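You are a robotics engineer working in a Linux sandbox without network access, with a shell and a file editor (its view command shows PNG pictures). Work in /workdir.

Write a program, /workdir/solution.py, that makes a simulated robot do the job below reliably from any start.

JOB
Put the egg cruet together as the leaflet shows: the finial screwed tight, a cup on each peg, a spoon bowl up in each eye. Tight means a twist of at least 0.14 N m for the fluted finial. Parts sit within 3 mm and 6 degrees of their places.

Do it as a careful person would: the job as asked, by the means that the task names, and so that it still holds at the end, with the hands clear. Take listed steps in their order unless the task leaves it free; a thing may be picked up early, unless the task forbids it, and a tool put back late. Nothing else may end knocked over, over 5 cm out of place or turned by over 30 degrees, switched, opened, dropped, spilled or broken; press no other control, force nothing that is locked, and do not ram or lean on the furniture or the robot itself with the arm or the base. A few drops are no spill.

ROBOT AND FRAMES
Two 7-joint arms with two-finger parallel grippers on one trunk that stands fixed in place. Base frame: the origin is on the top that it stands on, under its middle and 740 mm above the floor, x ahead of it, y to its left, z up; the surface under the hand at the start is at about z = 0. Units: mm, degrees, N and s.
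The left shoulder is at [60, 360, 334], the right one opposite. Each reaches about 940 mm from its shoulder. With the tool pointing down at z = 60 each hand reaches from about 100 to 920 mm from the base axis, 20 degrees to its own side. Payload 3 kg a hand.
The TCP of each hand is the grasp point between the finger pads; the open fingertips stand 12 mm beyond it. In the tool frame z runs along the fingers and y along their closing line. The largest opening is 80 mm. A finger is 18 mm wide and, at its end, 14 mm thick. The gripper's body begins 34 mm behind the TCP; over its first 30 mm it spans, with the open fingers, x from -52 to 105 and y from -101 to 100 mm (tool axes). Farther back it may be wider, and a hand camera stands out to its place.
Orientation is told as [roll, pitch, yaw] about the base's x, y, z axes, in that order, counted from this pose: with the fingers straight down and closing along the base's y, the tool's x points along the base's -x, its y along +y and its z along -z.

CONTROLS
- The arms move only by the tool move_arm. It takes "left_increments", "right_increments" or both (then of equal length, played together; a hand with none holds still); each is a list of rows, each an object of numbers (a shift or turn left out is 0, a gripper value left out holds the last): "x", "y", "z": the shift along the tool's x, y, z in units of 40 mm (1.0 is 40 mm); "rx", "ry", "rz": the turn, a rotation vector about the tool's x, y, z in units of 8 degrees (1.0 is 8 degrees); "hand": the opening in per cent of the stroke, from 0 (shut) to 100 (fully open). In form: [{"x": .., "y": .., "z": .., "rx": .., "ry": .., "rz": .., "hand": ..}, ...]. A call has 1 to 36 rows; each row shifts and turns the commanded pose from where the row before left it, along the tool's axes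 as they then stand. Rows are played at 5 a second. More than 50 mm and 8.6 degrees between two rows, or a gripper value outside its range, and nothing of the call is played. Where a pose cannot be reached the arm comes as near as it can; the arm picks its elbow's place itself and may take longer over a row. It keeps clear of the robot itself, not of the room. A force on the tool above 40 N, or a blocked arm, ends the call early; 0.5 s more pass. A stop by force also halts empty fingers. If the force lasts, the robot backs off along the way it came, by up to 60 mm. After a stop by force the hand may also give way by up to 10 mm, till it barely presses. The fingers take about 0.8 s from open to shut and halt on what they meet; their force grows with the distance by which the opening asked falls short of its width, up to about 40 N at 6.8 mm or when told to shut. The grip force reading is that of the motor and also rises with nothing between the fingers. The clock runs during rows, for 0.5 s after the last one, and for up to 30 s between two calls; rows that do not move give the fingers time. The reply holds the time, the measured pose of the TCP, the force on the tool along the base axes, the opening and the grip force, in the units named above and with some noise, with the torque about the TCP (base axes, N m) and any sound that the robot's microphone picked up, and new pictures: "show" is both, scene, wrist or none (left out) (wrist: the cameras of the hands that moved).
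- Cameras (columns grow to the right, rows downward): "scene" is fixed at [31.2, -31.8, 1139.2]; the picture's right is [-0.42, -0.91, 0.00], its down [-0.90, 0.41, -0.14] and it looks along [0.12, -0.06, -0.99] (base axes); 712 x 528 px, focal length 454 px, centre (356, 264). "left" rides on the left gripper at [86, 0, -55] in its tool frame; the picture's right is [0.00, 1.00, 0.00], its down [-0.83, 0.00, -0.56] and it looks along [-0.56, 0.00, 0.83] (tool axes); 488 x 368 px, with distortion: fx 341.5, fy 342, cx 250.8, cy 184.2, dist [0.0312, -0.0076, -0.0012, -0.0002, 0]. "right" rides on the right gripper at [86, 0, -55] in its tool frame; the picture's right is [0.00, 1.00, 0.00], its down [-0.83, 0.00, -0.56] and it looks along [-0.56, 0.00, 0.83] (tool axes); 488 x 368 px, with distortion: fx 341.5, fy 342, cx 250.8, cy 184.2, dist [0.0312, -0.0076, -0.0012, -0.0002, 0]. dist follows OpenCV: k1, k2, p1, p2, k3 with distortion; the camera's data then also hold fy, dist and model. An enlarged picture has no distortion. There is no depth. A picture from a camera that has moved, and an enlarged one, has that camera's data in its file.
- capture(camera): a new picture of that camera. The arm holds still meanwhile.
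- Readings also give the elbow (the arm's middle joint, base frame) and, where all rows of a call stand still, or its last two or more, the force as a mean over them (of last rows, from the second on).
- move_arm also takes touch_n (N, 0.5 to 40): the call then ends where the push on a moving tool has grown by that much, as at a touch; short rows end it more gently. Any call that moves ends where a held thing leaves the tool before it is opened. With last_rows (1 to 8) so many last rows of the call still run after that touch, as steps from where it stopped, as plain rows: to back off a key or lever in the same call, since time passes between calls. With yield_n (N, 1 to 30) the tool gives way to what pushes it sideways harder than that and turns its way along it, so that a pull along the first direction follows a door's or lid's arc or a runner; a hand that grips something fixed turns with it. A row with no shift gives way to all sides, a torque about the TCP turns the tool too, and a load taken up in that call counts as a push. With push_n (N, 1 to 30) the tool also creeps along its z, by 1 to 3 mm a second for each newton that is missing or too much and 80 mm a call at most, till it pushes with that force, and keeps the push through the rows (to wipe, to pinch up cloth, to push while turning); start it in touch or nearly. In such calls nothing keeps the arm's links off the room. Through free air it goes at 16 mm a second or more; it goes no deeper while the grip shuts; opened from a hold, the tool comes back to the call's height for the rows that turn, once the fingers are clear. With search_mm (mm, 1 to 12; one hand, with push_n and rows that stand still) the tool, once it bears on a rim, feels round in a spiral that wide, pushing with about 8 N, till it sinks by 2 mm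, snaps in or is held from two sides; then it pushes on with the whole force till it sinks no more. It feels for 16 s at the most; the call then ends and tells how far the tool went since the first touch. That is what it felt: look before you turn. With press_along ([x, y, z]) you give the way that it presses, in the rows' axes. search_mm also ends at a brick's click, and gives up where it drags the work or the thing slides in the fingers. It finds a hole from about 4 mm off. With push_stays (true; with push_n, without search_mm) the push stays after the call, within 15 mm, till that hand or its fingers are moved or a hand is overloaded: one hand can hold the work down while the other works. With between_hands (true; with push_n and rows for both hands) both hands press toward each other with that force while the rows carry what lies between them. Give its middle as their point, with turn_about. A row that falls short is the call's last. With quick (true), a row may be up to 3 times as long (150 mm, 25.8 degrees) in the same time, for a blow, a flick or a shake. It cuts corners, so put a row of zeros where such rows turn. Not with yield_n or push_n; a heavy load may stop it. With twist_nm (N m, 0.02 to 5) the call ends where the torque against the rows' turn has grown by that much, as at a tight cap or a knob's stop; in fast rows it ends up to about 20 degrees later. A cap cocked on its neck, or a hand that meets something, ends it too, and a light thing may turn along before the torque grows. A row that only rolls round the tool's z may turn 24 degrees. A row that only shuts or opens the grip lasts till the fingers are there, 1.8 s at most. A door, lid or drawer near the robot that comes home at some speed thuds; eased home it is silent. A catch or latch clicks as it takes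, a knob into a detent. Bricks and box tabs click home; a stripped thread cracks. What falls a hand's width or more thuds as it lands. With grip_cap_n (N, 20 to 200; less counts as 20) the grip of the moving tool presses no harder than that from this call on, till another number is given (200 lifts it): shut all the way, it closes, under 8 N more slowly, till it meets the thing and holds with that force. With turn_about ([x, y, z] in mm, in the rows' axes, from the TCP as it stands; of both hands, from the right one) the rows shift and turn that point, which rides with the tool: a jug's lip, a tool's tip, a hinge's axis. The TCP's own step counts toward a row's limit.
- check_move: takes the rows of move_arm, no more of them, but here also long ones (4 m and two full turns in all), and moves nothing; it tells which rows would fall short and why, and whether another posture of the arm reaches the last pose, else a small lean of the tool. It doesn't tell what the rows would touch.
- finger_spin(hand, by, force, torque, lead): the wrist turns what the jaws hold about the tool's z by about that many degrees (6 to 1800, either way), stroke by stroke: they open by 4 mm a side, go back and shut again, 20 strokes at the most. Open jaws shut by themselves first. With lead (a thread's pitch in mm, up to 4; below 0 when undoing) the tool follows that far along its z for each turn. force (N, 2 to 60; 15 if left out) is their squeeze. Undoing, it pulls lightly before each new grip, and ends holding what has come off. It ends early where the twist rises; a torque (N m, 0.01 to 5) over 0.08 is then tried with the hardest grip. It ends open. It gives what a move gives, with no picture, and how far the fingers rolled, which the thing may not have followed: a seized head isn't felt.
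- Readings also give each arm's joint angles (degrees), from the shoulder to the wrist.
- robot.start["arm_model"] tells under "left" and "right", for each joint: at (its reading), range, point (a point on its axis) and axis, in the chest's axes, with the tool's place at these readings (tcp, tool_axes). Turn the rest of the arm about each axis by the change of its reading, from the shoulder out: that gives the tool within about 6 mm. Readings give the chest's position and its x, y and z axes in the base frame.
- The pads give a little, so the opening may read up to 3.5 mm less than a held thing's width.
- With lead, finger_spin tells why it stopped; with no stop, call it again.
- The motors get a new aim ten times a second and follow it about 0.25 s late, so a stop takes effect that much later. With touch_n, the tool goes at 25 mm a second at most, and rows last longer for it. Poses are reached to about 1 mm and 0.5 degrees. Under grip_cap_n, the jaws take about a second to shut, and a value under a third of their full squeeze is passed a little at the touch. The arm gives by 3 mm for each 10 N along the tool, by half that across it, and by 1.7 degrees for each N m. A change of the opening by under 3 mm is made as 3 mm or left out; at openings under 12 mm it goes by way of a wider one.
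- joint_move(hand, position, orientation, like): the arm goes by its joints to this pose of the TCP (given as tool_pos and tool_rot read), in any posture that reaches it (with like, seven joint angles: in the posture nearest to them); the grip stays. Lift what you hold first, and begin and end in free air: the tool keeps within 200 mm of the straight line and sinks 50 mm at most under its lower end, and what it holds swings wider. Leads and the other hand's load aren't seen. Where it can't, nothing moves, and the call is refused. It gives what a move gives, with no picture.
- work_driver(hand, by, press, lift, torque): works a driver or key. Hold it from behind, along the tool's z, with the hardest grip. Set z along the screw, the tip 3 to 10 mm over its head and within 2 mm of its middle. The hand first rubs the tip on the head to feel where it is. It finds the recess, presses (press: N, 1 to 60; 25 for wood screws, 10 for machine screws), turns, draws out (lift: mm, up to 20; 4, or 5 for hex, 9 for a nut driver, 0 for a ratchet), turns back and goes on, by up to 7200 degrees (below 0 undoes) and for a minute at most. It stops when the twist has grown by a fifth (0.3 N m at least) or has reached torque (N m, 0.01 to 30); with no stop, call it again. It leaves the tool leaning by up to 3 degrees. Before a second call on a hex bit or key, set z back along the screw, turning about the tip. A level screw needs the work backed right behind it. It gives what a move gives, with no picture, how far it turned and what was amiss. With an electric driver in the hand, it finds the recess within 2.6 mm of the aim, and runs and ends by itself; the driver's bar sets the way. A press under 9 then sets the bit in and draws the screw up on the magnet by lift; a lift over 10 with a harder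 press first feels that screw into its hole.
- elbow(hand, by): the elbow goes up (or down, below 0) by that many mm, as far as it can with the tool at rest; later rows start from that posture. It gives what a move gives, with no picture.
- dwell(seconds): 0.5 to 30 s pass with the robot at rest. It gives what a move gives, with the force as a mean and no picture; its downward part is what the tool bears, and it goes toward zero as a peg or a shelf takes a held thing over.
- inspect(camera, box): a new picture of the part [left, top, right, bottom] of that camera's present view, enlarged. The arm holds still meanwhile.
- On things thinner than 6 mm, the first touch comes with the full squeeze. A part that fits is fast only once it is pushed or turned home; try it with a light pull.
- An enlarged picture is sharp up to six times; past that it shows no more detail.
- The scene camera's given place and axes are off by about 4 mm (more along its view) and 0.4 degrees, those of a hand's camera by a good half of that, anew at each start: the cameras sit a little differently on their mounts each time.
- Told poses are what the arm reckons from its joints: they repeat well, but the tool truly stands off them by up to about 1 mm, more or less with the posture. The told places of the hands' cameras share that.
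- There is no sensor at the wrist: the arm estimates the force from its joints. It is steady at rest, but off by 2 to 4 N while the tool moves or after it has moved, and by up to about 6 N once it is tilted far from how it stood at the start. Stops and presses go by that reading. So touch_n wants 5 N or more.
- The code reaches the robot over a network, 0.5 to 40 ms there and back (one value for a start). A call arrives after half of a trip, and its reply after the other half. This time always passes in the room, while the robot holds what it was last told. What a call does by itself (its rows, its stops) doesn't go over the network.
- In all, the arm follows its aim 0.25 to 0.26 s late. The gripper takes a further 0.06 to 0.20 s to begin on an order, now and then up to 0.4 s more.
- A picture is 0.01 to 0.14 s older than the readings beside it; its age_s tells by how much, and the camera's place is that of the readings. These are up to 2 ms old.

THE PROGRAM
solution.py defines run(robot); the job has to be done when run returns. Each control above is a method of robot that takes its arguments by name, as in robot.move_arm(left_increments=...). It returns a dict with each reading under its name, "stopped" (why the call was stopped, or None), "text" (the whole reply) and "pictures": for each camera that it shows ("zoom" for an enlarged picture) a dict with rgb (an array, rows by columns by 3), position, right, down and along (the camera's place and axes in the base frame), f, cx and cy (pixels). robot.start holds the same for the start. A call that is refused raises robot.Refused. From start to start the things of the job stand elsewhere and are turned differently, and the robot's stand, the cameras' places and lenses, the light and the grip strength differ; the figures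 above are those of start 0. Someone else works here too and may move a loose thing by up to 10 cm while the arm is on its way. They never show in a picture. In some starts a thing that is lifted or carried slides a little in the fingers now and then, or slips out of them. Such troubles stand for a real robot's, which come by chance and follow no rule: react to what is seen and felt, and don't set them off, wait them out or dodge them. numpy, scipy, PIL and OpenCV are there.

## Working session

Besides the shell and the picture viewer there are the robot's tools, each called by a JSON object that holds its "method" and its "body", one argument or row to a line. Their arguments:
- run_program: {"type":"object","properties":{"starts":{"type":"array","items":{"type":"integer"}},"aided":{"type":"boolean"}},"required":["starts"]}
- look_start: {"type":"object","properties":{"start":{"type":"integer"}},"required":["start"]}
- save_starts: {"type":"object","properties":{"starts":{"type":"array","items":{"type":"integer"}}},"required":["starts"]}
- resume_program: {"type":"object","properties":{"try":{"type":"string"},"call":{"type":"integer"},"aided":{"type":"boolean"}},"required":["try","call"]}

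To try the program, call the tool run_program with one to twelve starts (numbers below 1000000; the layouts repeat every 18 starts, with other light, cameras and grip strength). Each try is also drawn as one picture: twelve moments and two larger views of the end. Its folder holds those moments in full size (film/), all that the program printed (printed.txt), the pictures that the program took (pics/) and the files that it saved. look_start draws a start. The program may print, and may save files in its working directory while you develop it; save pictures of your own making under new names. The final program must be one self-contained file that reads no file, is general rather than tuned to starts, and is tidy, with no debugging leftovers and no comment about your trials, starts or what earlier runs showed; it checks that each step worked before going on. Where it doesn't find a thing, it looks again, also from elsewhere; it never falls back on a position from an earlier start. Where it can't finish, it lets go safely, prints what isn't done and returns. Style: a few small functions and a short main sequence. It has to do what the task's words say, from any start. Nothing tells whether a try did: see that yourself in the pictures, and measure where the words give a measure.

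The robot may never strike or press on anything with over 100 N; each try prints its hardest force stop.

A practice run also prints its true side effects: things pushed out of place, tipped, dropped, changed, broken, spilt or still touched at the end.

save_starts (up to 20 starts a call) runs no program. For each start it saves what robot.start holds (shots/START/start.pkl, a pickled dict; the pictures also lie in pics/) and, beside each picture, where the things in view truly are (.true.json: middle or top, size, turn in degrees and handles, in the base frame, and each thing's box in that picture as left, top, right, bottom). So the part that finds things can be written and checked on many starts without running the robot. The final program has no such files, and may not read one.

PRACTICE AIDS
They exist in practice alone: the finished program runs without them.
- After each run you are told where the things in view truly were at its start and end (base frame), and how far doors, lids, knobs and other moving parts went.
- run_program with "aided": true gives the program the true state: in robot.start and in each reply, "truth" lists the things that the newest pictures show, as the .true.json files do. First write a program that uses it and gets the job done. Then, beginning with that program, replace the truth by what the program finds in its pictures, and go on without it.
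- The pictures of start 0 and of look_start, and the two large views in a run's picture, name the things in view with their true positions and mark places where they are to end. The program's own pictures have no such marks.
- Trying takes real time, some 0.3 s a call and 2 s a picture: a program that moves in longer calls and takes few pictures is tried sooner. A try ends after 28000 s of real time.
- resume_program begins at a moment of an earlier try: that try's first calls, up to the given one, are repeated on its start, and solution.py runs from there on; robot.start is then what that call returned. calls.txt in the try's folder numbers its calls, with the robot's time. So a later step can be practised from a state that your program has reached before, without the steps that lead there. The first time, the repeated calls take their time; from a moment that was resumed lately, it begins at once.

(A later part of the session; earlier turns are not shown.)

{"method": "run_program", "body": {
  "starts": [276,277,278,279,280,281,282,283,284,285,286,287]
}}

```text
start 276: the program ran to its end; ended at 1328 s after 731 calls; force stops 0; side effects: none; picture: runs/057_start276/film.png
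truly, at the start (base frame, mm): spoon rest middle [450.0, 40.0, 24.0], turned -90.0 degrees; cream column middle [375.0, 68.0, 29.0], turned -19.0 degrees; spoon carrier middle [434.0, -321.0, 17.0], turned -151.0 degrees; black collar middle [274.0, 7.0, 16.0], turned 8.0 degrees; plated egg cup middle [214.0, 45.0, 36.0], turned -30.0 degrees; egg spoon middle [254.0, -365.0, 65.0], turned -90.0 degrees; plated egg cup middle [244.0, 266.0, 36.0], turned -77.0 degrees; egg spoon middle [254.0, -415.0, 65.0], turned -90.0 degrees; plated egg cup middle [374.0, 324.0, 19.0], turned -10.0 degrees; egg spoon middle [254.0, -465.0, 65.0], turned -90.0 degrees; plated egg cup middle [350.0, 220.0, 36.0], turned -90.0 degrees; egg spoon middle [314.0, -366.0, 65.0], turned -90.0 degrees; plated egg cup middle [476.0, 325.0, 19.0], turned 3.0 degrees; egg spoon middle [314.0, -415.0, 65.0], turned -90.0 degrees; plated egg cup middle [535.0, 177.0, 19.0], turned -77.0 degrees; egg spoon middle [314.0, -465.0, 65.0], turned -90.0 degrees
truly, at the end (base frame, mm): spoon rest middle [356.0, -120.0, 40.0], turned -59.0 degrees; cream column middle [356.0, -120.0, 75.0], turned -17.0 degrees; spoon carrier middle [356.0, -120.0, 103.0], turned -89.0 degrees; plated egg cup middle [290.0, -82.0, 52.0], turned 46.0 degrees; egg spoon middle [372.0, -146.0, 101.0], turned 30.0 degrees; plated egg cup middle [421.0, -158.0, 52.0], turned -93.0 degrees; egg spoon middle [326.0, -121.0, 101.0], turned -90.0 degrees; plated egg cup middle [355.0, -195.0, 52.0], turned -6.0 degrees; egg spoon middle [342.0, -147.0, 101.0], turned -29.0 degrees; plated egg cup middle [420.0, -82.0, 52.0], turned -105.0 degrees; egg spoon middle [370.0, -94.0, 101.0], turned 151.0 degrees; plated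 egg cup middle [355.0, -44.0, 52.0], turned 156.0 degrees; egg spoon middle [386.0, -119.0, 101.0], turned 90.0 degrees; plated egg cup middle [289.0, -158.0, 52.0], turned -126.0 degrees; egg spoon middle [340.0, -94.0, 101.0], turned -149.0 degrees; fluted finial middle [355.0, -120.0, 146.0], turned -22.0 degrees

start 277: the program ran to its end; ended at 1675 s after 877 calls; force stops 0; side effects: none; picture: runs/057_start277/film.png
truly, at the start (base frame, mm): spoon rest middle [450.0, 40.0, 24.0], turned -90.0 degrees; cream column middle [349.0, 55.0, 29.0], turned 83.0 degrees; spoon carrier middle [476.0, -336.0, 17.0], turned -87.0 degrees; black collar middle [119.0, -1.0, 7.0], turned 44.0 degrees; plated egg cup middle [137.0, 74.0, 27.0], turned -62.0 degrees; egg spoon middle [254.0, -365.0, 65.0], turned -90.0 degrees; plated egg cup middle [214.0, 13.0, 36.0], turned 179.0 degrees; egg spoon middle [254.0, -415.0, 65.0], turned -90.0 degrees; plated egg cup middle [549.0, 173.0, 18.0], turned -88.0 degrees; egg spoon middle [254.0, -465.0, 65.0], turned -90.0 degrees; plated egg cup middle [319.0, 241.0, 36.0], turned -70.0 degrees; egg spoon middle [314.0, -366.0, 65.0], turned -90.0 degrees; plated egg cup middle [398.0, 155.0, 36.0], turned -13.0 degrees; egg spoon middle [314.0, -415.0, 65.0], turned -90.0 degrees; plated egg cup middle [488.0, 316.0, 19.0], turned -39.0 degrees; egg spoon middle [314.0, -465.0, 65.0], turned -90.0 degrees
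truly, at the end (base frame, mm): spoon rest middle [355.0, -120.0, 40.0], turned -74.0 degrees; cream column middle [355.0, -120.0, 75.0], turned 69.0 degrees; spoon carrier middle [355.0, -119.0, 103.0], turned 32.0 degrees; plated egg cup middle [289.0, -82.0, 52.0], turned 44.0 degrees; egg spoon middle [371.0, -144.0, 101.0], turned 30.0 degrees; plated egg cup middle [355.0, -195.0, 52.0], turned -98.0 degrees; egg spoon middle [325.0, -121.0, 101.0], turned -90.0 degrees; plated egg cup middle [290.0, -158.0, 52.0], turned 0.0 degrees; egg spoon middle [341.0, -145.0, 101.0], turned -29.0 degrees; plated egg cup middle [421.0, -157.0, 52.0], turned -86.0 degrees; egg spoon middle [369.0, -93.0, 101.0], turned 150.0 degrees; plated egg cup middle [420.0, -83.0, 52.0], turned -43.0 degrees; egg spoon middle [385.0, -117.0, 101.0], turned 90.0 degrees; plated egg cup middle [355.0, -44.0, 52.0], turned 78.0 degrees; egg spoon middle [339.0, -94.0, 101.0], turned -149.0 degrees; fluted finial middle [355.0, -120.0, 146.0], turned 97.0 degrees
Trying anew: the cup is not in the fingers (opening 0.0 mm)

start 278: the program ran to its end; ended at 1387 s after 751 calls; force stops 0; side effects: none; picture: runs/057_start278/film.png
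truly, at the start (base frame, mm): spoon rest middle [450.0, 140.0, 24.0], turned -90.0 degrees; cream column middle [330.0, 148.0, 29.0], turned -144.0 degrees; spoon carrier middle [472.0, -210.0, 17.0], turned 3.0 degrees; black collar middle [257.0, 199.0, 16.0], turned -81.0 degrees; plated egg cup middle [166.0, 136.0, 27.0], turned 26.0 degrees; egg spoon middle [254.0, -265.0, 65.0], turned -90.0 degrees; plated egg cup middle [245.0, 356.0, 36.0], turned -147.0 degrees; egg spoon middle [254.0, -315.0, 65.0], turned -90.0 degrees; plated egg cup middle [354.0, 212.0, 36.0], turned 171.0 degrees; egg spoon middle [254.0, -365.0, 65.0], turned -90.0 degrees; plated egg cup middle [394.0, 354.0, 36.0], turned 174.0 degrees; egg spoon middle [314.0, -266.0, 65.0], turned -90.0 degrees; plated egg cup middle [487.0, 235.0, 36.0], turned 130.0 degrees; egg spoon middle [314.0, -315.0, 65.0], turned -90.0 degrees; plated egg cup middle [536.0, 261.0, 19.0], turned 51.0 degrees; egg spoon middle [314.0, -365.0, 65.0], turned -90.0 degrees
truly, at the end (base frame, mm): spoon rest middle [355.0, -20.0, 40.0], turned -59.0 degrees; cream column middle [355.0, -21.0, 75.0], turned -175.0 degrees; spoon carrier middle [356.0, -20.0, 103.0], turned 150.0 degrees; black collar middle [355.0, -20.0, 118.0], turned -2.0 degrees; plated egg cup middle [289.0, -59.0, 52.0], turned -109.0 degrees; egg spoon middle [371.0, -46.0, 101.0], turned 28.0 degrees; plated egg cup middle [290.0, 18.0, 52.0], turned -15.0 degrees; egg spoon middle [325.0, -20.0, 101.0], turned -90.0 degrees; plated egg cup middle [421.0, 18.0, 52.0], turned -159.0 degrees; egg spoon middle [341.0, -46.0, 101.0], turned -30.0 degrees; plated egg cup middle [422.0, -58.0, 52.0], turned 114.0 degrees;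 egg spoon middle [370.0, 6.0, 101.0], turned 149.0 degrees; plated egg cup middle [356.0, -96.0, 52.0], turned 24.0 degrees; egg spoon middle [385.0, -20.0, 101.0], turned 90.0 degrees; plated egg cup middle [355.0, 55.0, 52.0], turned -118.0 degrees; egg spoon middle [340.0, 5.0, 101.0], turned -150.0 degrees

start 279: the program ran to its end; ended at 1501 s after 824 calls; force stops 0; side effects: none; picture: runs/057_start279/film.png
truly, at the start (base frame, mm): spoon rest middle [471.0, 58.0, 24.0], turned 162.0 degrees; cream column middle [381.0, 39.0, 29.0], turned -19.0 degrees; spoon carrier middle [439.0, -284.0, 17.0], turned -135.0 degrees; black collar middle [236.0, 78.0, 16.0], turned -84.0 degrees; plated egg cup middle [229.0, 276.0, 36.0], turned 178.0 degrees; egg spoon middle [254.0, -365.0, 65.0], turned -90.0 degrees; egg spoon middle [254.0, -415.0, 65.0], turned -90.0 degrees; plated egg cup middle [331.0, 150.0, 36.0], turned 2.0 degrees; egg spoon middle [254.0, -465.0, 65.0], turned -90.0 degrees; plated egg cup middle [420.0, 322.0, 19.0], turned 25.0 degrees; egg spoon middle [314.0, -366.0, 65.0], turned -90.0 degrees; plated egg cup middle [312.0, 55.0, 36.0], turned -175.0 degrees; egg spoon middle [314.0, -415.0, 65.0], turned -90.0 degrees; plated egg cup middle [354.0, 278.0, 36.0], turned 79.0 degrees; egg spoon middle [314.0, -465.0, 65.0], turned -90.0 degrees; fluted finial middle [365.0, -324.0, 22.0], turned 26.0 degrees
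truly, at the end (base frame, mm): spoon rest middle [355.0, -119.0, 40.0], turned 104.0 degrees; cream column middle [355.0, -119.0, 75.0], turned -14.0 degrees; spoon carrier middle [356.0, -119.0, 103.0], turned -30.0 degrees; black collar middle [356.0, -119.0, 118.0], turned 156.0 degrees; plated egg cup middle [356.0, -196.0, 52.0], turned 118.0 degrees; egg spoon middle [370.0, -145.0, 101.0], turned 30.0 degrees; plated egg cup middle [289.0, -158.0, 52.0], turned 63.0 degrees; egg spoon middle [325.0, -120.0, 101.0], turned -91.0 degrees; plated egg cup middle [420.0, -158.0, 52.0], turned 20.0 degrees; egg spoon middle [341.0, -145.0, 101.0], turned -30.0 degrees; plated egg cup middle [355.0, -45.0, 52.0], turned -168.0 degrees; egg spoon middle [370.0, -93.0, 101.0], turned 150.0 degrees; plated egg cup middle [289.0, -81.0, 52.0], turned -115.0 degrees; egg spoon middle [385.0, -119.0, 101.0], turned 90.0 degrees; plated egg cup middle [420.0, -82.0, 52.0], turned 64.0 degrees; egg spoon middle [340.0, -94.0, 101.0], turned -150.0 degrees
Trying anew: the cup is not in the fingers (opening 0.0 mm)

start 280: the program ran to its end; ended at 1468 s after 781 calls; force stops 0; side effects: none; picture: runs/057_start280/film.png
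truly, at the start (base frame, mm): spoon rest middle [450.0, 40.0, 24.0], turned -90.0 degrees; cream column middle [378.0, 28.0, 29.0], turned -173.0 degrees; spoon carrier middle [418.0, -302.0, 17.0], turned 13.0 degrees; black collar middle [274.0, 72.0, 16.0], turned 51.0 degrees; plated egg cup middle [171.0, 209.0, 19.0], turned -165.0 degrees; egg spoon middle [254.0, -365.0, 65.0], turned -90.0 degrees; plated egg cup middle [215.0, 256.0, 36.0], turned 26.0 degrees; egg spoon middle [254.0, -415.0, 65.0], turned -90.0 degrees; plated egg cup middle [454.0, 163.0, 36.0], turned -167.0 degrees; egg spoon middle [254.0, -465.0, 65.0], turned -90.0 degrees; plated egg cup middle [323.0, 218.0, 36.0], turned 104.0 degrees; egg spoon middle [314.0, -366.0, 65.0], turned -90.0 degrees; plated egg cup middle [396.0, 233.0, 36.0], turned -84.0 degrees; egg spoon middle [314.0, -415.0, 65.0], turned -90.0 degrees; plated egg cup middle [483.0, 242.0, 36.0], turned -159.0 degrees; egg spoon middle [314.0, -465.0, 65.0], turned -90.0 degrees
truly, at the end (base frame, mm): spoon rest middle [355.0, -120.0, 40.0], turned -74.0 degrees; cream column middle [355.0, -119.0, 75.0], turned -152.0 degrees; spoon carrier middle [355.0, -120.0, 103.0], turned 33.0 degrees; plated egg cup middle [289.0, -159.0, 52.0], turned -180.0 degrees; egg spoon middle [371.0, -145.0, 101.0], turned 31.0 degrees; plated egg cup middle [356.0, -43.0, 52.0], turned 161.0 degrees; egg spoon middle [324.0, -121.0, 101.0], turned -89.0 degrees; plated egg cup middle [421.0, -158.0, 52.0], turned 178.0 degrees; egg spoon middle [342.0, -146.0, 101.0], turned -29.0 degrees; plated egg cup middle [421.0, -83.0, 52.0], turned 163.0 degrees; egg spoon middle [369.0, -93.0, 101.0], turned 150.0 degrees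; plated egg cup middle [356.0, -196.0, 52.0], turned -54.0 degrees; egg spoon middle [385.0, -118.0, 101.0], turned 90.0 degrees; plated egg cup middle [289.0, -81.0, 52.0], turned -173.0 degrees; egg spoon middle [339.0, -95.0, 101.0], turned -149.0 degrees; fluted finial middle [355.0, -120.0, 146.0], turned 19.0 degrees
Trying anew: the carrier is not where it was seen

start 281: the program ran to its end; ended at 2751 s after 1494 calls; force stops 0; side effects: none; picture: runs/057_start281/film.png
truly, at the start (base frame, mm): spoon rest middle [450.0, 140.0, 24.0], turned -90.0 degrees; cream column middle [327.0, 188.0, 29.0], turned -159.0 degrees; spoon carrier middle [450.0, -180.0, 17.0], turned -90.0 degrees; black collar middle [268.0, 375.0, 16.0], turned -136.0 degrees; plated egg cup middle [219.0, 159.0, 36.0], turned 39.0 degrees; egg spoon middle [254.0, -265.0, 65.0], turned -90.0 degrees; plated egg cup middle [136.0, 104.0, 27.0], turned 3.0 degrees; egg spoon middle [254.0, -315.0, 65.0], turned -90.0 degrees; plated egg cup middle [357.0, 295.0, 36.0], turned -148.0 degrees; egg spoon middle [254.0, -365.0, 65.0], turned -90.0 degrees; plated egg cup middle [549.0, 306.0, 19.0], turned 91.0 degrees; egg spoon middle [314.0, -266.0, 65.0], turned -90.0 degrees; plated egg cup middle [440.0, 235.0, 36.0], turned -90.0 degrees; egg spoon middle [314.0, -315.0, 65.0], turned -90.0 degrees; plated egg cup middle [459.0, 336.0, 36.0], turned 172.0 degrees; egg spoon middle [314.0, -365.0, 65.0], turned -90.0 degrees
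truly, at the end (base frame, mm): spoon rest middle [355.0, -20.0, 40.0], turned 0.0 degrees; cream column middle [355.0, -19.0, 75.0], turned -150.0 degrees; spoon carrier middle [355.0, -19.0, 103.0], turned 45.0 degrees; black collar middle [354.0, -20.0, 118.0], turned 165.0 degrees; plated egg cup middle [290.0, -58.0, 52.0], turned -79.0 degrees; egg spoon middle [341.0, 0.0, 100.0], turned -149.0 degrees; plated egg cup middle [290.0, 19.0, 52.0], turned 123.0 degrees; egg spoon middle [425.0, -145.0, 11.0], turned 82.0 degrees; plated egg cup middle [355.0, -97.0, 52.0], turned 120.0 degrees; egg spoon middle [367.0, -38.0, 100.0], turned 31.0 degrees; plated egg cup middle [356.0, 56.0, 52.0], turned -132.0 degrees; egg spoon middle [365.0, -1.0, 99.0], turned 147.0 degrees; plated egg cup middle [421.0, -58.0, 52.0], turned -106.0 degrees; egg spoon middle [377.0, -20.0, 100.0], turned 90.0 degrees; plated egg cup middle [422.0, 18.0, 52.0], turned 141.0 degrees; egg spoon middle [382.0, -21.0, 100.0], turned 90.0 degrees
Trying anew: the left hand did not get through: stopped in row 7 (left hand): the held thing left the tool; the commanded pose is now the measured one
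Trying anew: the cup is not where it was seen
Trying anew: the spoon is not seen in its place
Trying anew: the spoon does not go in
Trying anew: the spoon is not seen in its place
Trying anew: the spoon is not seen in its place
Trying anew: no loose spoon was found
Trying anew: no loose spoon was found
Trying anew: no loose spoon was found
Trying anew: no loose spoon was found
Trying anew: no loose spoon was found
Giving up: no loose spoon was found. Not done: placing the spoons.

start 282: the program ran to its end; ended at 1471 s after 790 calls; force stops 0; side effects: none; picture: runs/057_start282/film.png
truly, at the start (base frame, mm): spoon rest middle [450.0, 40.0, 24.0], turned -90.0 degrees; cream column middle [373.0, 87.0, 29.0], turned -164.0 degrees; spoon carrier middle [482.0, -304.0, 17.0], turned 16.0 degrees; plated egg cup middle [257.0, 73.0, 36.0], turned -150.0 degrees; egg spoon middle [254.0, -365.0, 65.0], turned -90.0 degrees; egg spoon middle [254.0, -415.0, 65.0], turned -90.0 degrees; plated egg cup middle [324.0, 169.0, 36.0], turned 140.0 degrees; egg spoon middle [254.0, -465.0, 65.0], turned -90.0 degrees; plated egg cup middle [379.0, 248.0, 36.0], turned -128.0 degrees; egg spoon middle [314.0, -366.0, 65.0], turned -90.0 degrees; plated egg cup middle [457.0, 146.0, 36.0], turned -5.0 degrees; egg spoon middle [314.0, -415.0, 65.0], turned -90.0 degrees; plated egg cup middle [552.0, 206.0, 19.0], turned 70.0 degrees; egg spoon middle [314.0, -465.0, 65.0], turned -90.0 degrees; fluted finial middle [381.0, -332.0, 22.0], turned -49.0 degrees; cruet leaflet middle [630.0, -120.0, 133.0], turned -90.0 degrees
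truly, at the end (base frame, mm): spoon rest middle [355.0, -120.0, 40.0], turned -73.0 degrees; cream column middle [355.0, -120.0, 75.0], turned -150.0 degrees; spoon carrier middle [354.0, -120.0, 103.0], turned 151.0 degrees; black collar middle [355.0, -119.0, 118.0], turned 173.0 degrees; plated egg cup middle [289.0, -82.0, 52.0], turned -92.0 degrees; egg spoon middle [370.0, -145.0, 101.0], turned 29.0 degrees; plated egg cup middle [290.0, -158.0, 52.0], turned 83.0 degrees; egg spoon middle [325.0, -121.0, 101.0], turned -92.0 degrees; plated egg cup middle [422.0, -158.0, 52.0], turned 94.0 degrees; egg spoon middle [340.0, -146.0, 101.0], turned -31.0 degrees; plated egg cup middle [356.0, -196.0, 52.0], turned 172.0 degrees; egg spoon middle [369.0, -95.0, 101.0], turned 149.0 degrees; plated egg cup middle [420.0, -82.0, 52.0], turned -35.0 degrees; egg spoon middle [385.0, -119.0, 101.0], turned 89.0 degrees; plated egg cup middle [355.0, -44.0, 52.0], turned -132.0 degrees; egg spoon middle [339.0, -94.0, 101.0], turned -151.0 degrees

start 283: the program ran to its end; ended at 1661 s after 870 calls; force stops 0; side effects: none; picture: runs/057_start283/film.png
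truly, at the start (base frame, mm): spoon rest middle [450.0, 140.0, 24.0], turned -90.0 degrees; cream column middle [328.0, 162.0, 29.0], turned 162.0 degrees; spoon carrier middle [463.0, -214.0, 17.0], turned 31.0 degrees; black collar middle [286.0, 371.0, 16.0], turned -107.0 degrees; egg spoon middle [254.0, -265.0, 65.0], turned -90.0 degrees; plated egg cup middle [29.0, 193.0, 27.0], turned 80.0 degrees; egg spoon middle [254.0, -315.0, 65.0], turned -90.0 degrees; plated egg cup middle [333.0, 248.0, 36.0], turned -72.0 degrees; egg spoon middle [254.0, -365.0, 65.0], turned -90.0 degrees; plated egg cup middle [428.0, 379.0, 36.0], turned 168.0 degrees; egg spoon middle [314.0, -266.0, 65.0], turned -90.0 degrees; plated egg cup middle [406.0, 239.0, 36.0], turned -171.0 degrees; egg spoon middle [314.0, -315.0, 65.0], turned -90.0 degrees; plated egg cup middle [576.0, 400.0, 19.0], turned -48.0 degrees; egg spoon middle [314.0, -365.0, 65.0], turned -90.0 degrees; fluted finial middle [381.0, -178.0, 22.0], turned 63.0 degrees
truly, at the end (base frame, mm): spoon rest middle [355.0, -20.0, 40.0], turned -59.0 degrees; cream column middle [355.0, -20.0, 75.0], turned -141.0 degrees; spoon carrier middle [355.0, -20.0, 103.0], turned 151.0 degrees; black collar middle [354.0, -20.0, 118.0], turned 150.0 degrees; plated egg cup middle [289.0, 18.0, 52.0], turned 49.0 degrees; egg spoon middle [370.0, -46.0, 101.0], turned 31.0 degrees; plated egg cup middle [288.0, -57.0, 52.0], turned -55.0 degrees; egg spoon middle [324.0, -20.0, 101.0], turned -89.0 degrees; plated egg cup middle [355.0, 56.0, 52.0], turned -27.0 degrees; egg spoon middle [339.0, -46.0, 101.0], turned -29.0 degrees; plated egg cup middle [420.0, -58.0, 52.0], turned 137.0 degrees; egg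 spoon middle [369.0, 6.0, 101.0], turned 151.0 degrees; plated egg cup middle [419.0, 18.0, 52.0], turned 127.0 degrees; egg spoon middle [384.0, -19.0, 101.0], turned 90.0 degrees; plated egg cup middle [354.0, -96.0, 52.0], turned -27.0 degrees; egg spoon middle [339.0, 6.0, 101.0], turned -150.0 degrees
Trying anew: the cup is not in the fingers (opening 0.0 mm)

start 284: the program ran to its end; ended at 1612 s after 856 calls; force stops 0; side effects: none; picture: runs/057_start284/film.png
truly, at the start (base frame, mm): spoon rest middle [450.0, 40.0, 24.0], turned -90.0 degrees; cream column middle [488.0, -143.0, 29.0], turned 33.0 degrees; spoon carrier middle [414.0, -337.0, 17.0], turned -172.0 degrees; black collar middle [184.0, 228.0, 9.0], turned 12.0 degrees; plated egg cup middle [234.0, 29.0, 36.0], turned 107.0 degrees; egg spoon middle [254.0, -365.0, 65.0], turned -90.0 degrees; plated egg cup middle [156.0, 169.0, 27.0], turned 48.0 degrees; egg spoon middle [254.0, -415.0, 65.0], turned -90.0 degrees; plated egg cup middle [332.0, 138.0, 36.0], turned 118.0 degrees; egg spoon middle [254.0, -465.0, 65.0], turned -90.0 degrees; plated egg cup middle [343.0, 269.0, 36.0], turned 25.0 degrees; egg spoon middle [314.0, -366.0, 65.0], turned -90.0 degrees; plated egg cup middle [470.0, 134.0, 36.0], turned -5.0 degrees; egg spoon middle [314.0, -415.0, 65.0], turned -90.0 degrees; plated egg cup middle [445.0, 198.0, 36.0], turned 11.0 degrees; egg spoon middle [314.0, -465.0, 65.0], turned -90.0 degrees
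truly, at the end (base frame, mm): spoon rest middle [356.0, -120.0, 40.0], turned -60.0 degrees; cream column middle [356.0, -120.0, 75.0], turned 167.0 degrees; spoon carrier middle [356.0, -120.0, 103.0], turned -87.0 degrees; plated egg cup middle [289.0, -82.0, 52.0], turned 166.0 degrees; egg spoon middle [372.0, -145.0, 101.0], turned 30.0 degrees; plated egg cup middle [289.0, -158.0, 52.0], turned -86.0 degrees; egg spoon middle [326.0, -121.0, 101.0], turned -89.0 degrees; plated egg cup middle [421.0, -157.0, 52.0], turned 164.0 degrees; egg spoon middle [342.0, -147.0, 101.0], turned -29.0 degrees; plated egg cup middle [421.0, -82.0, 52.0], turned -4.0 degrees; plated egg cup middle [356.0, -195.0, 52.0], turned 10.0 degrees; egg spoon middle [385.0, -119.0, 101.0], turned 90.0 degrees; plated egg cup middle [356.0, -44.0, 52.0], turned 49.0 degrees; egg spoon middle [340.0, -95.0, 101.0], turned -149.0 degrees; fluted finial middle [355.0, -120.0, 146.0], turned 25.0 degrees
Trying anew: the cup is not where it was seen

start 285: the program ran to its end; ended at 1434 s after 772 calls; force stops 0; side effects: none; picture: runs/057_start285/film.png
truly, at the start (base frame, mm): spoon rest middle [450.0, 240.0, 24.0], turned -90.0 degrees; cream column middle [321.0, 215.0, 29.0], turned -36.0 degrees; spoon carrier middle [466.0, -106.0, 17.0], turned -76.0 degrees; black collar middle [115.0, 207.0, 7.0], turned -137.0 degrees; plated egg cup middle [258.0, 522.0, 18.0], turned -4.0 degrees; egg spoon middle [254.0, -165.0, 65.0], turned -90.0 degrees; plated egg cup middle [231.0, 312.0, 36.0], turned 177.0 degrees; egg spoon middle [254.0, -215.0, 65.0], turned -90.0 degrees; plated egg cup middle [318.0, 306.0, 36.0], turned -93.0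 degrees; egg spoon middle [254.0, -265.0, 65.0], turned -90.0 degrees; plated egg cup middle [497.0, 525.0, 19.0], turned 90.0 degrees; egg spoon middle [314.0, -166.0, 65.0], turned -90.0 degrees; plated egg cup middle [426.0, 317.0, 36.0], turned -163.0 degrees; egg spoon middle [314.0, -215.0, 65.0], turned -90.0 degrees; plated egg cup middle [471.0, 408.0, 36.0], turned -177.0 degrees; egg spoon middle [314.0, -265.0, 65.0], turned -90.0 degrees
truly, at the end (base frame, mm): spoon rest middle [354.0, 80.0, 40.0], turned -60.0 degrees; cream column middle [356.0, 80.0, 75.0], turned 83.0 degrees; spoon carrier middle [355.0, 80.0, 103.0], turned 146.0 degrees; black collar middle [355.0, 80.0, 118.0], turned -156.0 degrees; plated egg cup middle [420.0, 41.0, 52.0], turned 44.0 degrees; egg spoon middle [368.0, 53.0, 101.0], turned 30.0 degrees; plated egg cup middle [290.0, 118.0, 52.0], turned -2.0 degrees; egg spoon middle [326.0, 83.0, 101.0], turned -91.0 degrees; plated egg cup middle [356.0, 155.0, 52.0], turned -17.0 degrees; egg spoon middle [339.0, 56.0, 101.0], turned -31.0 degrees; plated egg cup middle [355.0, 4.0, 52.0], turned 135.0 degrees; egg spoon middle [372.0, 104.0, 101.0], turned 150.0 degrees; plated egg cup middle [289.0, 43.0, 52.0], turned 106.0 degrees; egg spoon middle [385.0, 77.0, 101.0], turned 89.0 degrees; plated egg cup middle [420.0, 117.0, 52.0], turned 152.0 degrees; egg spoon middle [343.0, 107.0, 101.0], turned -150.0 degrees

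start 286: the program ran to its end; ended at 1506 s after 805 calls; force stops 0; side effects: none; picture: runs/057_start286/film.png
truly, at the start (base frame, mm): spoon rest middle [450.0, 40.0, 24.0], turned -90.0 degrees; cream column middle [502.0, -253.0, 29.0], turned -71.0 degrees; spoon carrier middle [433.0, -321.0, 17.0], turned -180.0 degrees; black collar middle [95.0, 146.0, 7.0], turned 51.0 degrees; plated egg cup middle [155.0, -4.0, 19.0], turned 87.0 degrees; egg spoon middle [254.0, -365.0, 65.0], turned -90.0 degrees; plated egg cup middle [252.0, 265.0, 36.0], turned 81.0 degrees; egg spoon middle [254.0, -415.0, 65.0], turned -90.0 degrees; plated egg cup middle [395.0, 182.0, 36.0], turned -179.0 degrees; egg spoon middle [254.0, -465.0, 65.0], turned -90.0 degrees; plated egg cup middle [365.0, 263.0, 36.0], turned 27.0 degrees; egg spoon middle [314.0, -366.0, 65.0], turned -90.0 degrees; plated egg cup middle [479.0, 210.0, 36.0], turned -84.0 degrees; egg spoon middle [314.0, -415.0, 65.0], turned -90.0 degrees; plated egg cup middle [451.0, 330.0, 19.0], turned 174.0 degrees; egg spoon middle [314.0, -465.0, 65.0], turned -90.0 degrees
truly, at the end (base frame, mm): spoon rest middle [356.0, -120.0, 40.0], turned -60.0 degrees; cream column middle [355.0, -121.0, 75.0], turned 154.0 degrees; spoon carrier middle [356.0, -120.0, 103.0], turned -89.0 degrees; plated egg cup middle [289.0, -157.0, 52.0], turned -36.0 degrees; egg spoon middle [371.0, -146.0, 101.0], turned 30.0 degrees; plated egg cup middle [421.0, -83.0, 52.0], turned 141.0 degrees; egg spoon middle [325.0, -121.0, 101.0], turned -91.0 degrees; plated egg cup middle [356.0, -196.0, 52.0], turned 151.0 degrees; egg spoon middle [341.0, -146.0, 101.0], turned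 -30.0 degrees; plated egg cup middle [421.0, -157.0, 52.0], turned -18.0 degrees; plated egg cup middle [290.0, -83.0, 52.0], turned -98.0 degrees; egg spoon middle [385.0, -119.0, 101.0], turned 90.0 degrees; plated egg cup middle [355.0, -45.0, 52.0], turned -95.0 degrees; egg spoon middle [341.0, -95.0, 101.0], turned -149.0 degrees; fluted finial middle [355.0, -120.0, 146.0], turned 72.0 degrees

start 287: the program ran to its end; ended at 1469 s after 772 calls; force stops 0; side effects: none; picture: runs/057_start287/film.png
truly, at the start (base frame, mm): spoon rest middle [465.0, 152.0, 24.0], turned -6.0 degrees; cream column middle [337.0, 180.0, 29.0], turned -45.0 degrees; spoon carrier middle [414.0, -185.0, 17.0], turned -92.0 degrees; black collar middle [256.0, 235.0, 16.0], turned 10.0 degrees; plated egg cup middle [229.0, 377.0, 36.0], turned 84.0 degrees; egg spoon middle [254.0, -265.0, 65.0], turned -90.0 degrees; plated egg cup middle [211.0, 298.0, 36.0], turned -91.0 degrees; egg spoon middle [254.0, -315.0, 65.0], turned -90.0 degrees; plated egg cup middle [442.0, 426.0, 19.0], turned 2.0 degrees; egg spoon middle [254.0, -365.0, 65.0], turned -90.0 degrees; plated egg cup middle [374.0, 312.0, 36.0], turned 147.0 degrees; egg spoon middle [314.0, -266.0, 65.0], turned -90.0 degrees; plated egg cup middle [472.0, 231.0, 36.0], turned 3.0 degrees; egg spoon middle [314.0, -315.0, 65.0], turned -90.0 degrees; plated egg cup middle [466.0, 298.0, 36.0], turned 2.0 degrees; egg spoon middle [314.0, -365.0, 65.0], turned -90.0 degrees
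truly, at the end (base frame, mm): spoon rest middle [354.0, -20.0, 40.0], turned 30.0 degrees; cream column middle [355.0, -21.0, 75.0], turned -46.0 degrees; spoon carrier middle [355.0, -20.0, 103.0], turned -30.0 degrees; black collar middle [355.0, -21.0, 118.0], turned 8.0 degrees; plated egg cup middle [355.0, 55.0, 52.0], turned 159.0 degrees; egg spoon middle [371.0, -45.0, 101.0], turned 29.0 degrees; plated egg cup middle [289.0, 19.0, 52.0], turned 105.0 degrees; egg spoon middle [326.0, -20.0, 101.0], turned -90.0 degrees; plated egg cup middle [356.0, -96.0, 52.0], turned 81.0 degrees; egg spoon middle [340.0, -45.0, 101.0], turned -30.0 degrees; plated egg cup middle [290.0, -58.0, 52.0], turned 11.0 degrees; egg spoon middle [371.0, 6.0, 101.0], turned 150.0 degrees; plated egg cup middle [420.0, 17.0, 52.0], turned -89.0 degrees; egg spoon middle [385.0, -20.0, 101.0], turned 90.0 degrees; plated egg cup middle [420.0, -59.0, 52.0], turned -88.0 degrees; egg spoon middle [341.0, 6.0, 101.0], turned -150.0 degrees
Trying anew: the finial is not where it was seen
```

```bash
cd /workdir; ls; ls runs | tail -15; wc -l solution.py src/*
```

```text
__pycache__
build.sh
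dev
kin.py
lib0.py
mc
mont.py
pics
rect.py
runs
shapefit.py
shots
solution.py
src
start0
v
056_start272
056_start273
056_start274
057_start276
057_start277
057_start278
057_start279
057_start280
057_start281
057_start282
057_start283
057_start284
057_start285
057_start286
057_start287
  1754 solution.py
    80 src/a_head.py
    94 src/b_shape.py
    85 src/c_parts.py
   116 src/d_view.py
   103 src/e_fit.py
   230 src/f_arm.py
   102 src/g_scene.py
   211 src/h_plan.py
   100 src/i_find.py
   174 src/j_cell.py
   225 src/k_hands.py
   235 src/l_job.py
  3509 total
```

```bash
cd /workdir; ls runs/057_start281 runs/057_start281/film; ls runs/057_start281/pics | wc -l; cat runs/057_start281/printed.txt; cat runs/057_start281/calls.txt | cut -c1-160 | head -150
```

```text
runs/057_start281:
calls.txt
film
film.png
pics
printed.txt
solution.py

runs/057_start281/film:
00_0s.png
01_56s.png
02_125s.png
03_222s.png
04_358s.png
05_551s.png
06_944s.png
07_1165s.png
08_1433s.png
09_1859s.png
10_2296s.png
11_2751s.png
868
Trying anew: the left hand did not get through: stopped in row 7 (left hand): the held thing left the tool; the commanded pose is now the measured one
Trying anew: the cup is not where it was seen
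Trying anew: the spoon is not seen in its place
Trying anew: the spoon does not go in
Trying anew: the spoon is not seen in its place
Trying anew: the spoon is not seen in its place
Trying anew: no loose spoon was found
Trying anew: no loose spoon was found
Trying anew: no loose spoon was found
Trying anew: no loose spoon was found
Trying anew: no loose spoon was found
Giving up: no loose spoon was found. Not done: placing the spoons.
1 0.2 s check_move
2 5.1 s move_arm
3 7.3 s move_arm
4 7.4 s check_move
5 10.7 s move_arm
6 12.3 s move_arm
7 12.3 s capture
8 14.3 s check_move
9 20.0 s move_arm
10 21.9 s move_arm
11 22.0 s capture
12 22.1 s check_move
13 26.2 s move_arm
14 27.6 s joint_move
15 29.3 s move_arm
16 29.3 s capture
17 29.4 s check_move
18 33.7 s move_arm
19 35.2 s move_arm
20 35.3 s capture
21 39.0 s check_move
22 44.9 s move_arm
23 47.0 s joint_move
24 48.5 s move_arm
25 48.6 s check_move
26 56.3 s move_arm
27 58.5 s move_arm
28 59.8 s joint_move
29 61.7 s move_arm
30 61.7 s capture
31 61.8 s check_move
32 66.0 s move_arm
33 67.8 s move_arm
34 67.8 s capture
35 67.9 s check_move
36 72.2 s move_arm
37 73.7 s move_arm
38 73.8 s capture
39 77.7 s check_move
40 85.4 s move_arm
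41 87.0 s move_arm
42 88.5 s move_arm
43 88.5 s capture
44 89.0 s check_move
45 96.8 s move_arm
46 97.9 s move_arm
47 99.4 s move_arm
48 99.4 s capture
49 100.3 s check_move
50 108.0 s move_arm
51 110.6 s move_arm
52 112.1 s move_arm
53 112.1 s capture
54 112.2 s inspect
55 114.7 s inspect
56 117.3 s check_move
57 125.0 s move_arm
58 127.2 s move_arm
59 128.7 s move_arm
60 128.7 s capture
61 129.0 s check_move
62 134.3 s move_arm
63 135.8 s move_arm
64 135.9 s capture
65 135.9 s inspect
66 138.2 s inspect
67 140.4 s inspect
68 142.8 s check_move
69 147.6 s move_arm
70 149.2 s joint_move
71 150.8 s move_arm
72 150.8 s capture
73 150.8 s inspect
74 153.1 s inspect
75 155.5 s check_move
76 159.4 s move_arm
77 160.9 s move_arm
78 160.9 s capture
79 161.0 s inspect
80 163.4 s inspect
81 165.8 s inspect
82 167.8 s inspect
83 170.2 s inspect
84 172.7 s check_move
85 175.2 s move_arm
86 176.8 s move_arm
87 176.8 s capture
88 176.9 s inspect
89 178.5 s check_move
90 182.0 s move_arm
91 183.4 s joint_move
92 184.7 s move_arm
93 186.7 s move_arm
94 186.7 s check_move
95 188.2 s move_arm
96 188.2 s inspect
97 190.3 s move_arm
98 191.0 s move_arm
99 194.0 s move_arm
100 195.3 s move_arm
101 196.6 s move_arm
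102 197.9 s move_arm
103 199.3 s move_arm
104 200.6 s move_arm
105 201.0 s check_move
106 202.8 s move_arm
107 204.1 s move_arm
108 205.2 s move_arm
109 205.4 s check_move
110 209.5 s move_arm
111 210.9 s move_arm
112 212.4 s move_arm
113 212.4 s capture
114 212.5 s inspect
115 220.2 s check_move
116 221.7 s move_arm
117 223.2 s move_arm
118 223.2 s capture
119 224.4 s check_move
120 228.5 s move_arm
121 230.0 s move_arm
122 231.9 s move_arm
123 232.0 s check_move
124 233.3 s move_arm
125 233.3 s inspect
126 235.0 s move_arm
127 235.7 s move_arm
128 238.6 s move_arm
129 240.0 s move_arm
130 241.3 s move_arm
131 242.6 s move_arm
132 243.9 s move_arm
133 245.2 s move_arm
134 245.6 s check_move
135 251.1 s move_arm
136 252.6 s move_arm
137 252.7 s check_move
138 252.7 s inspect
139 254.2 s move_arm
140 255.5 s move_arm
141 256.9 s move_arm
142 259.4 s move_arm
143 263.8 s move_arm
144 264.9 s move_arm
145 266.8 s move_arm
146 268.1 s move_arm
147 268.2 s inspect
148 268.5 s check_move
149 272.4 s move_arm
150 273.9 s move_arm
```

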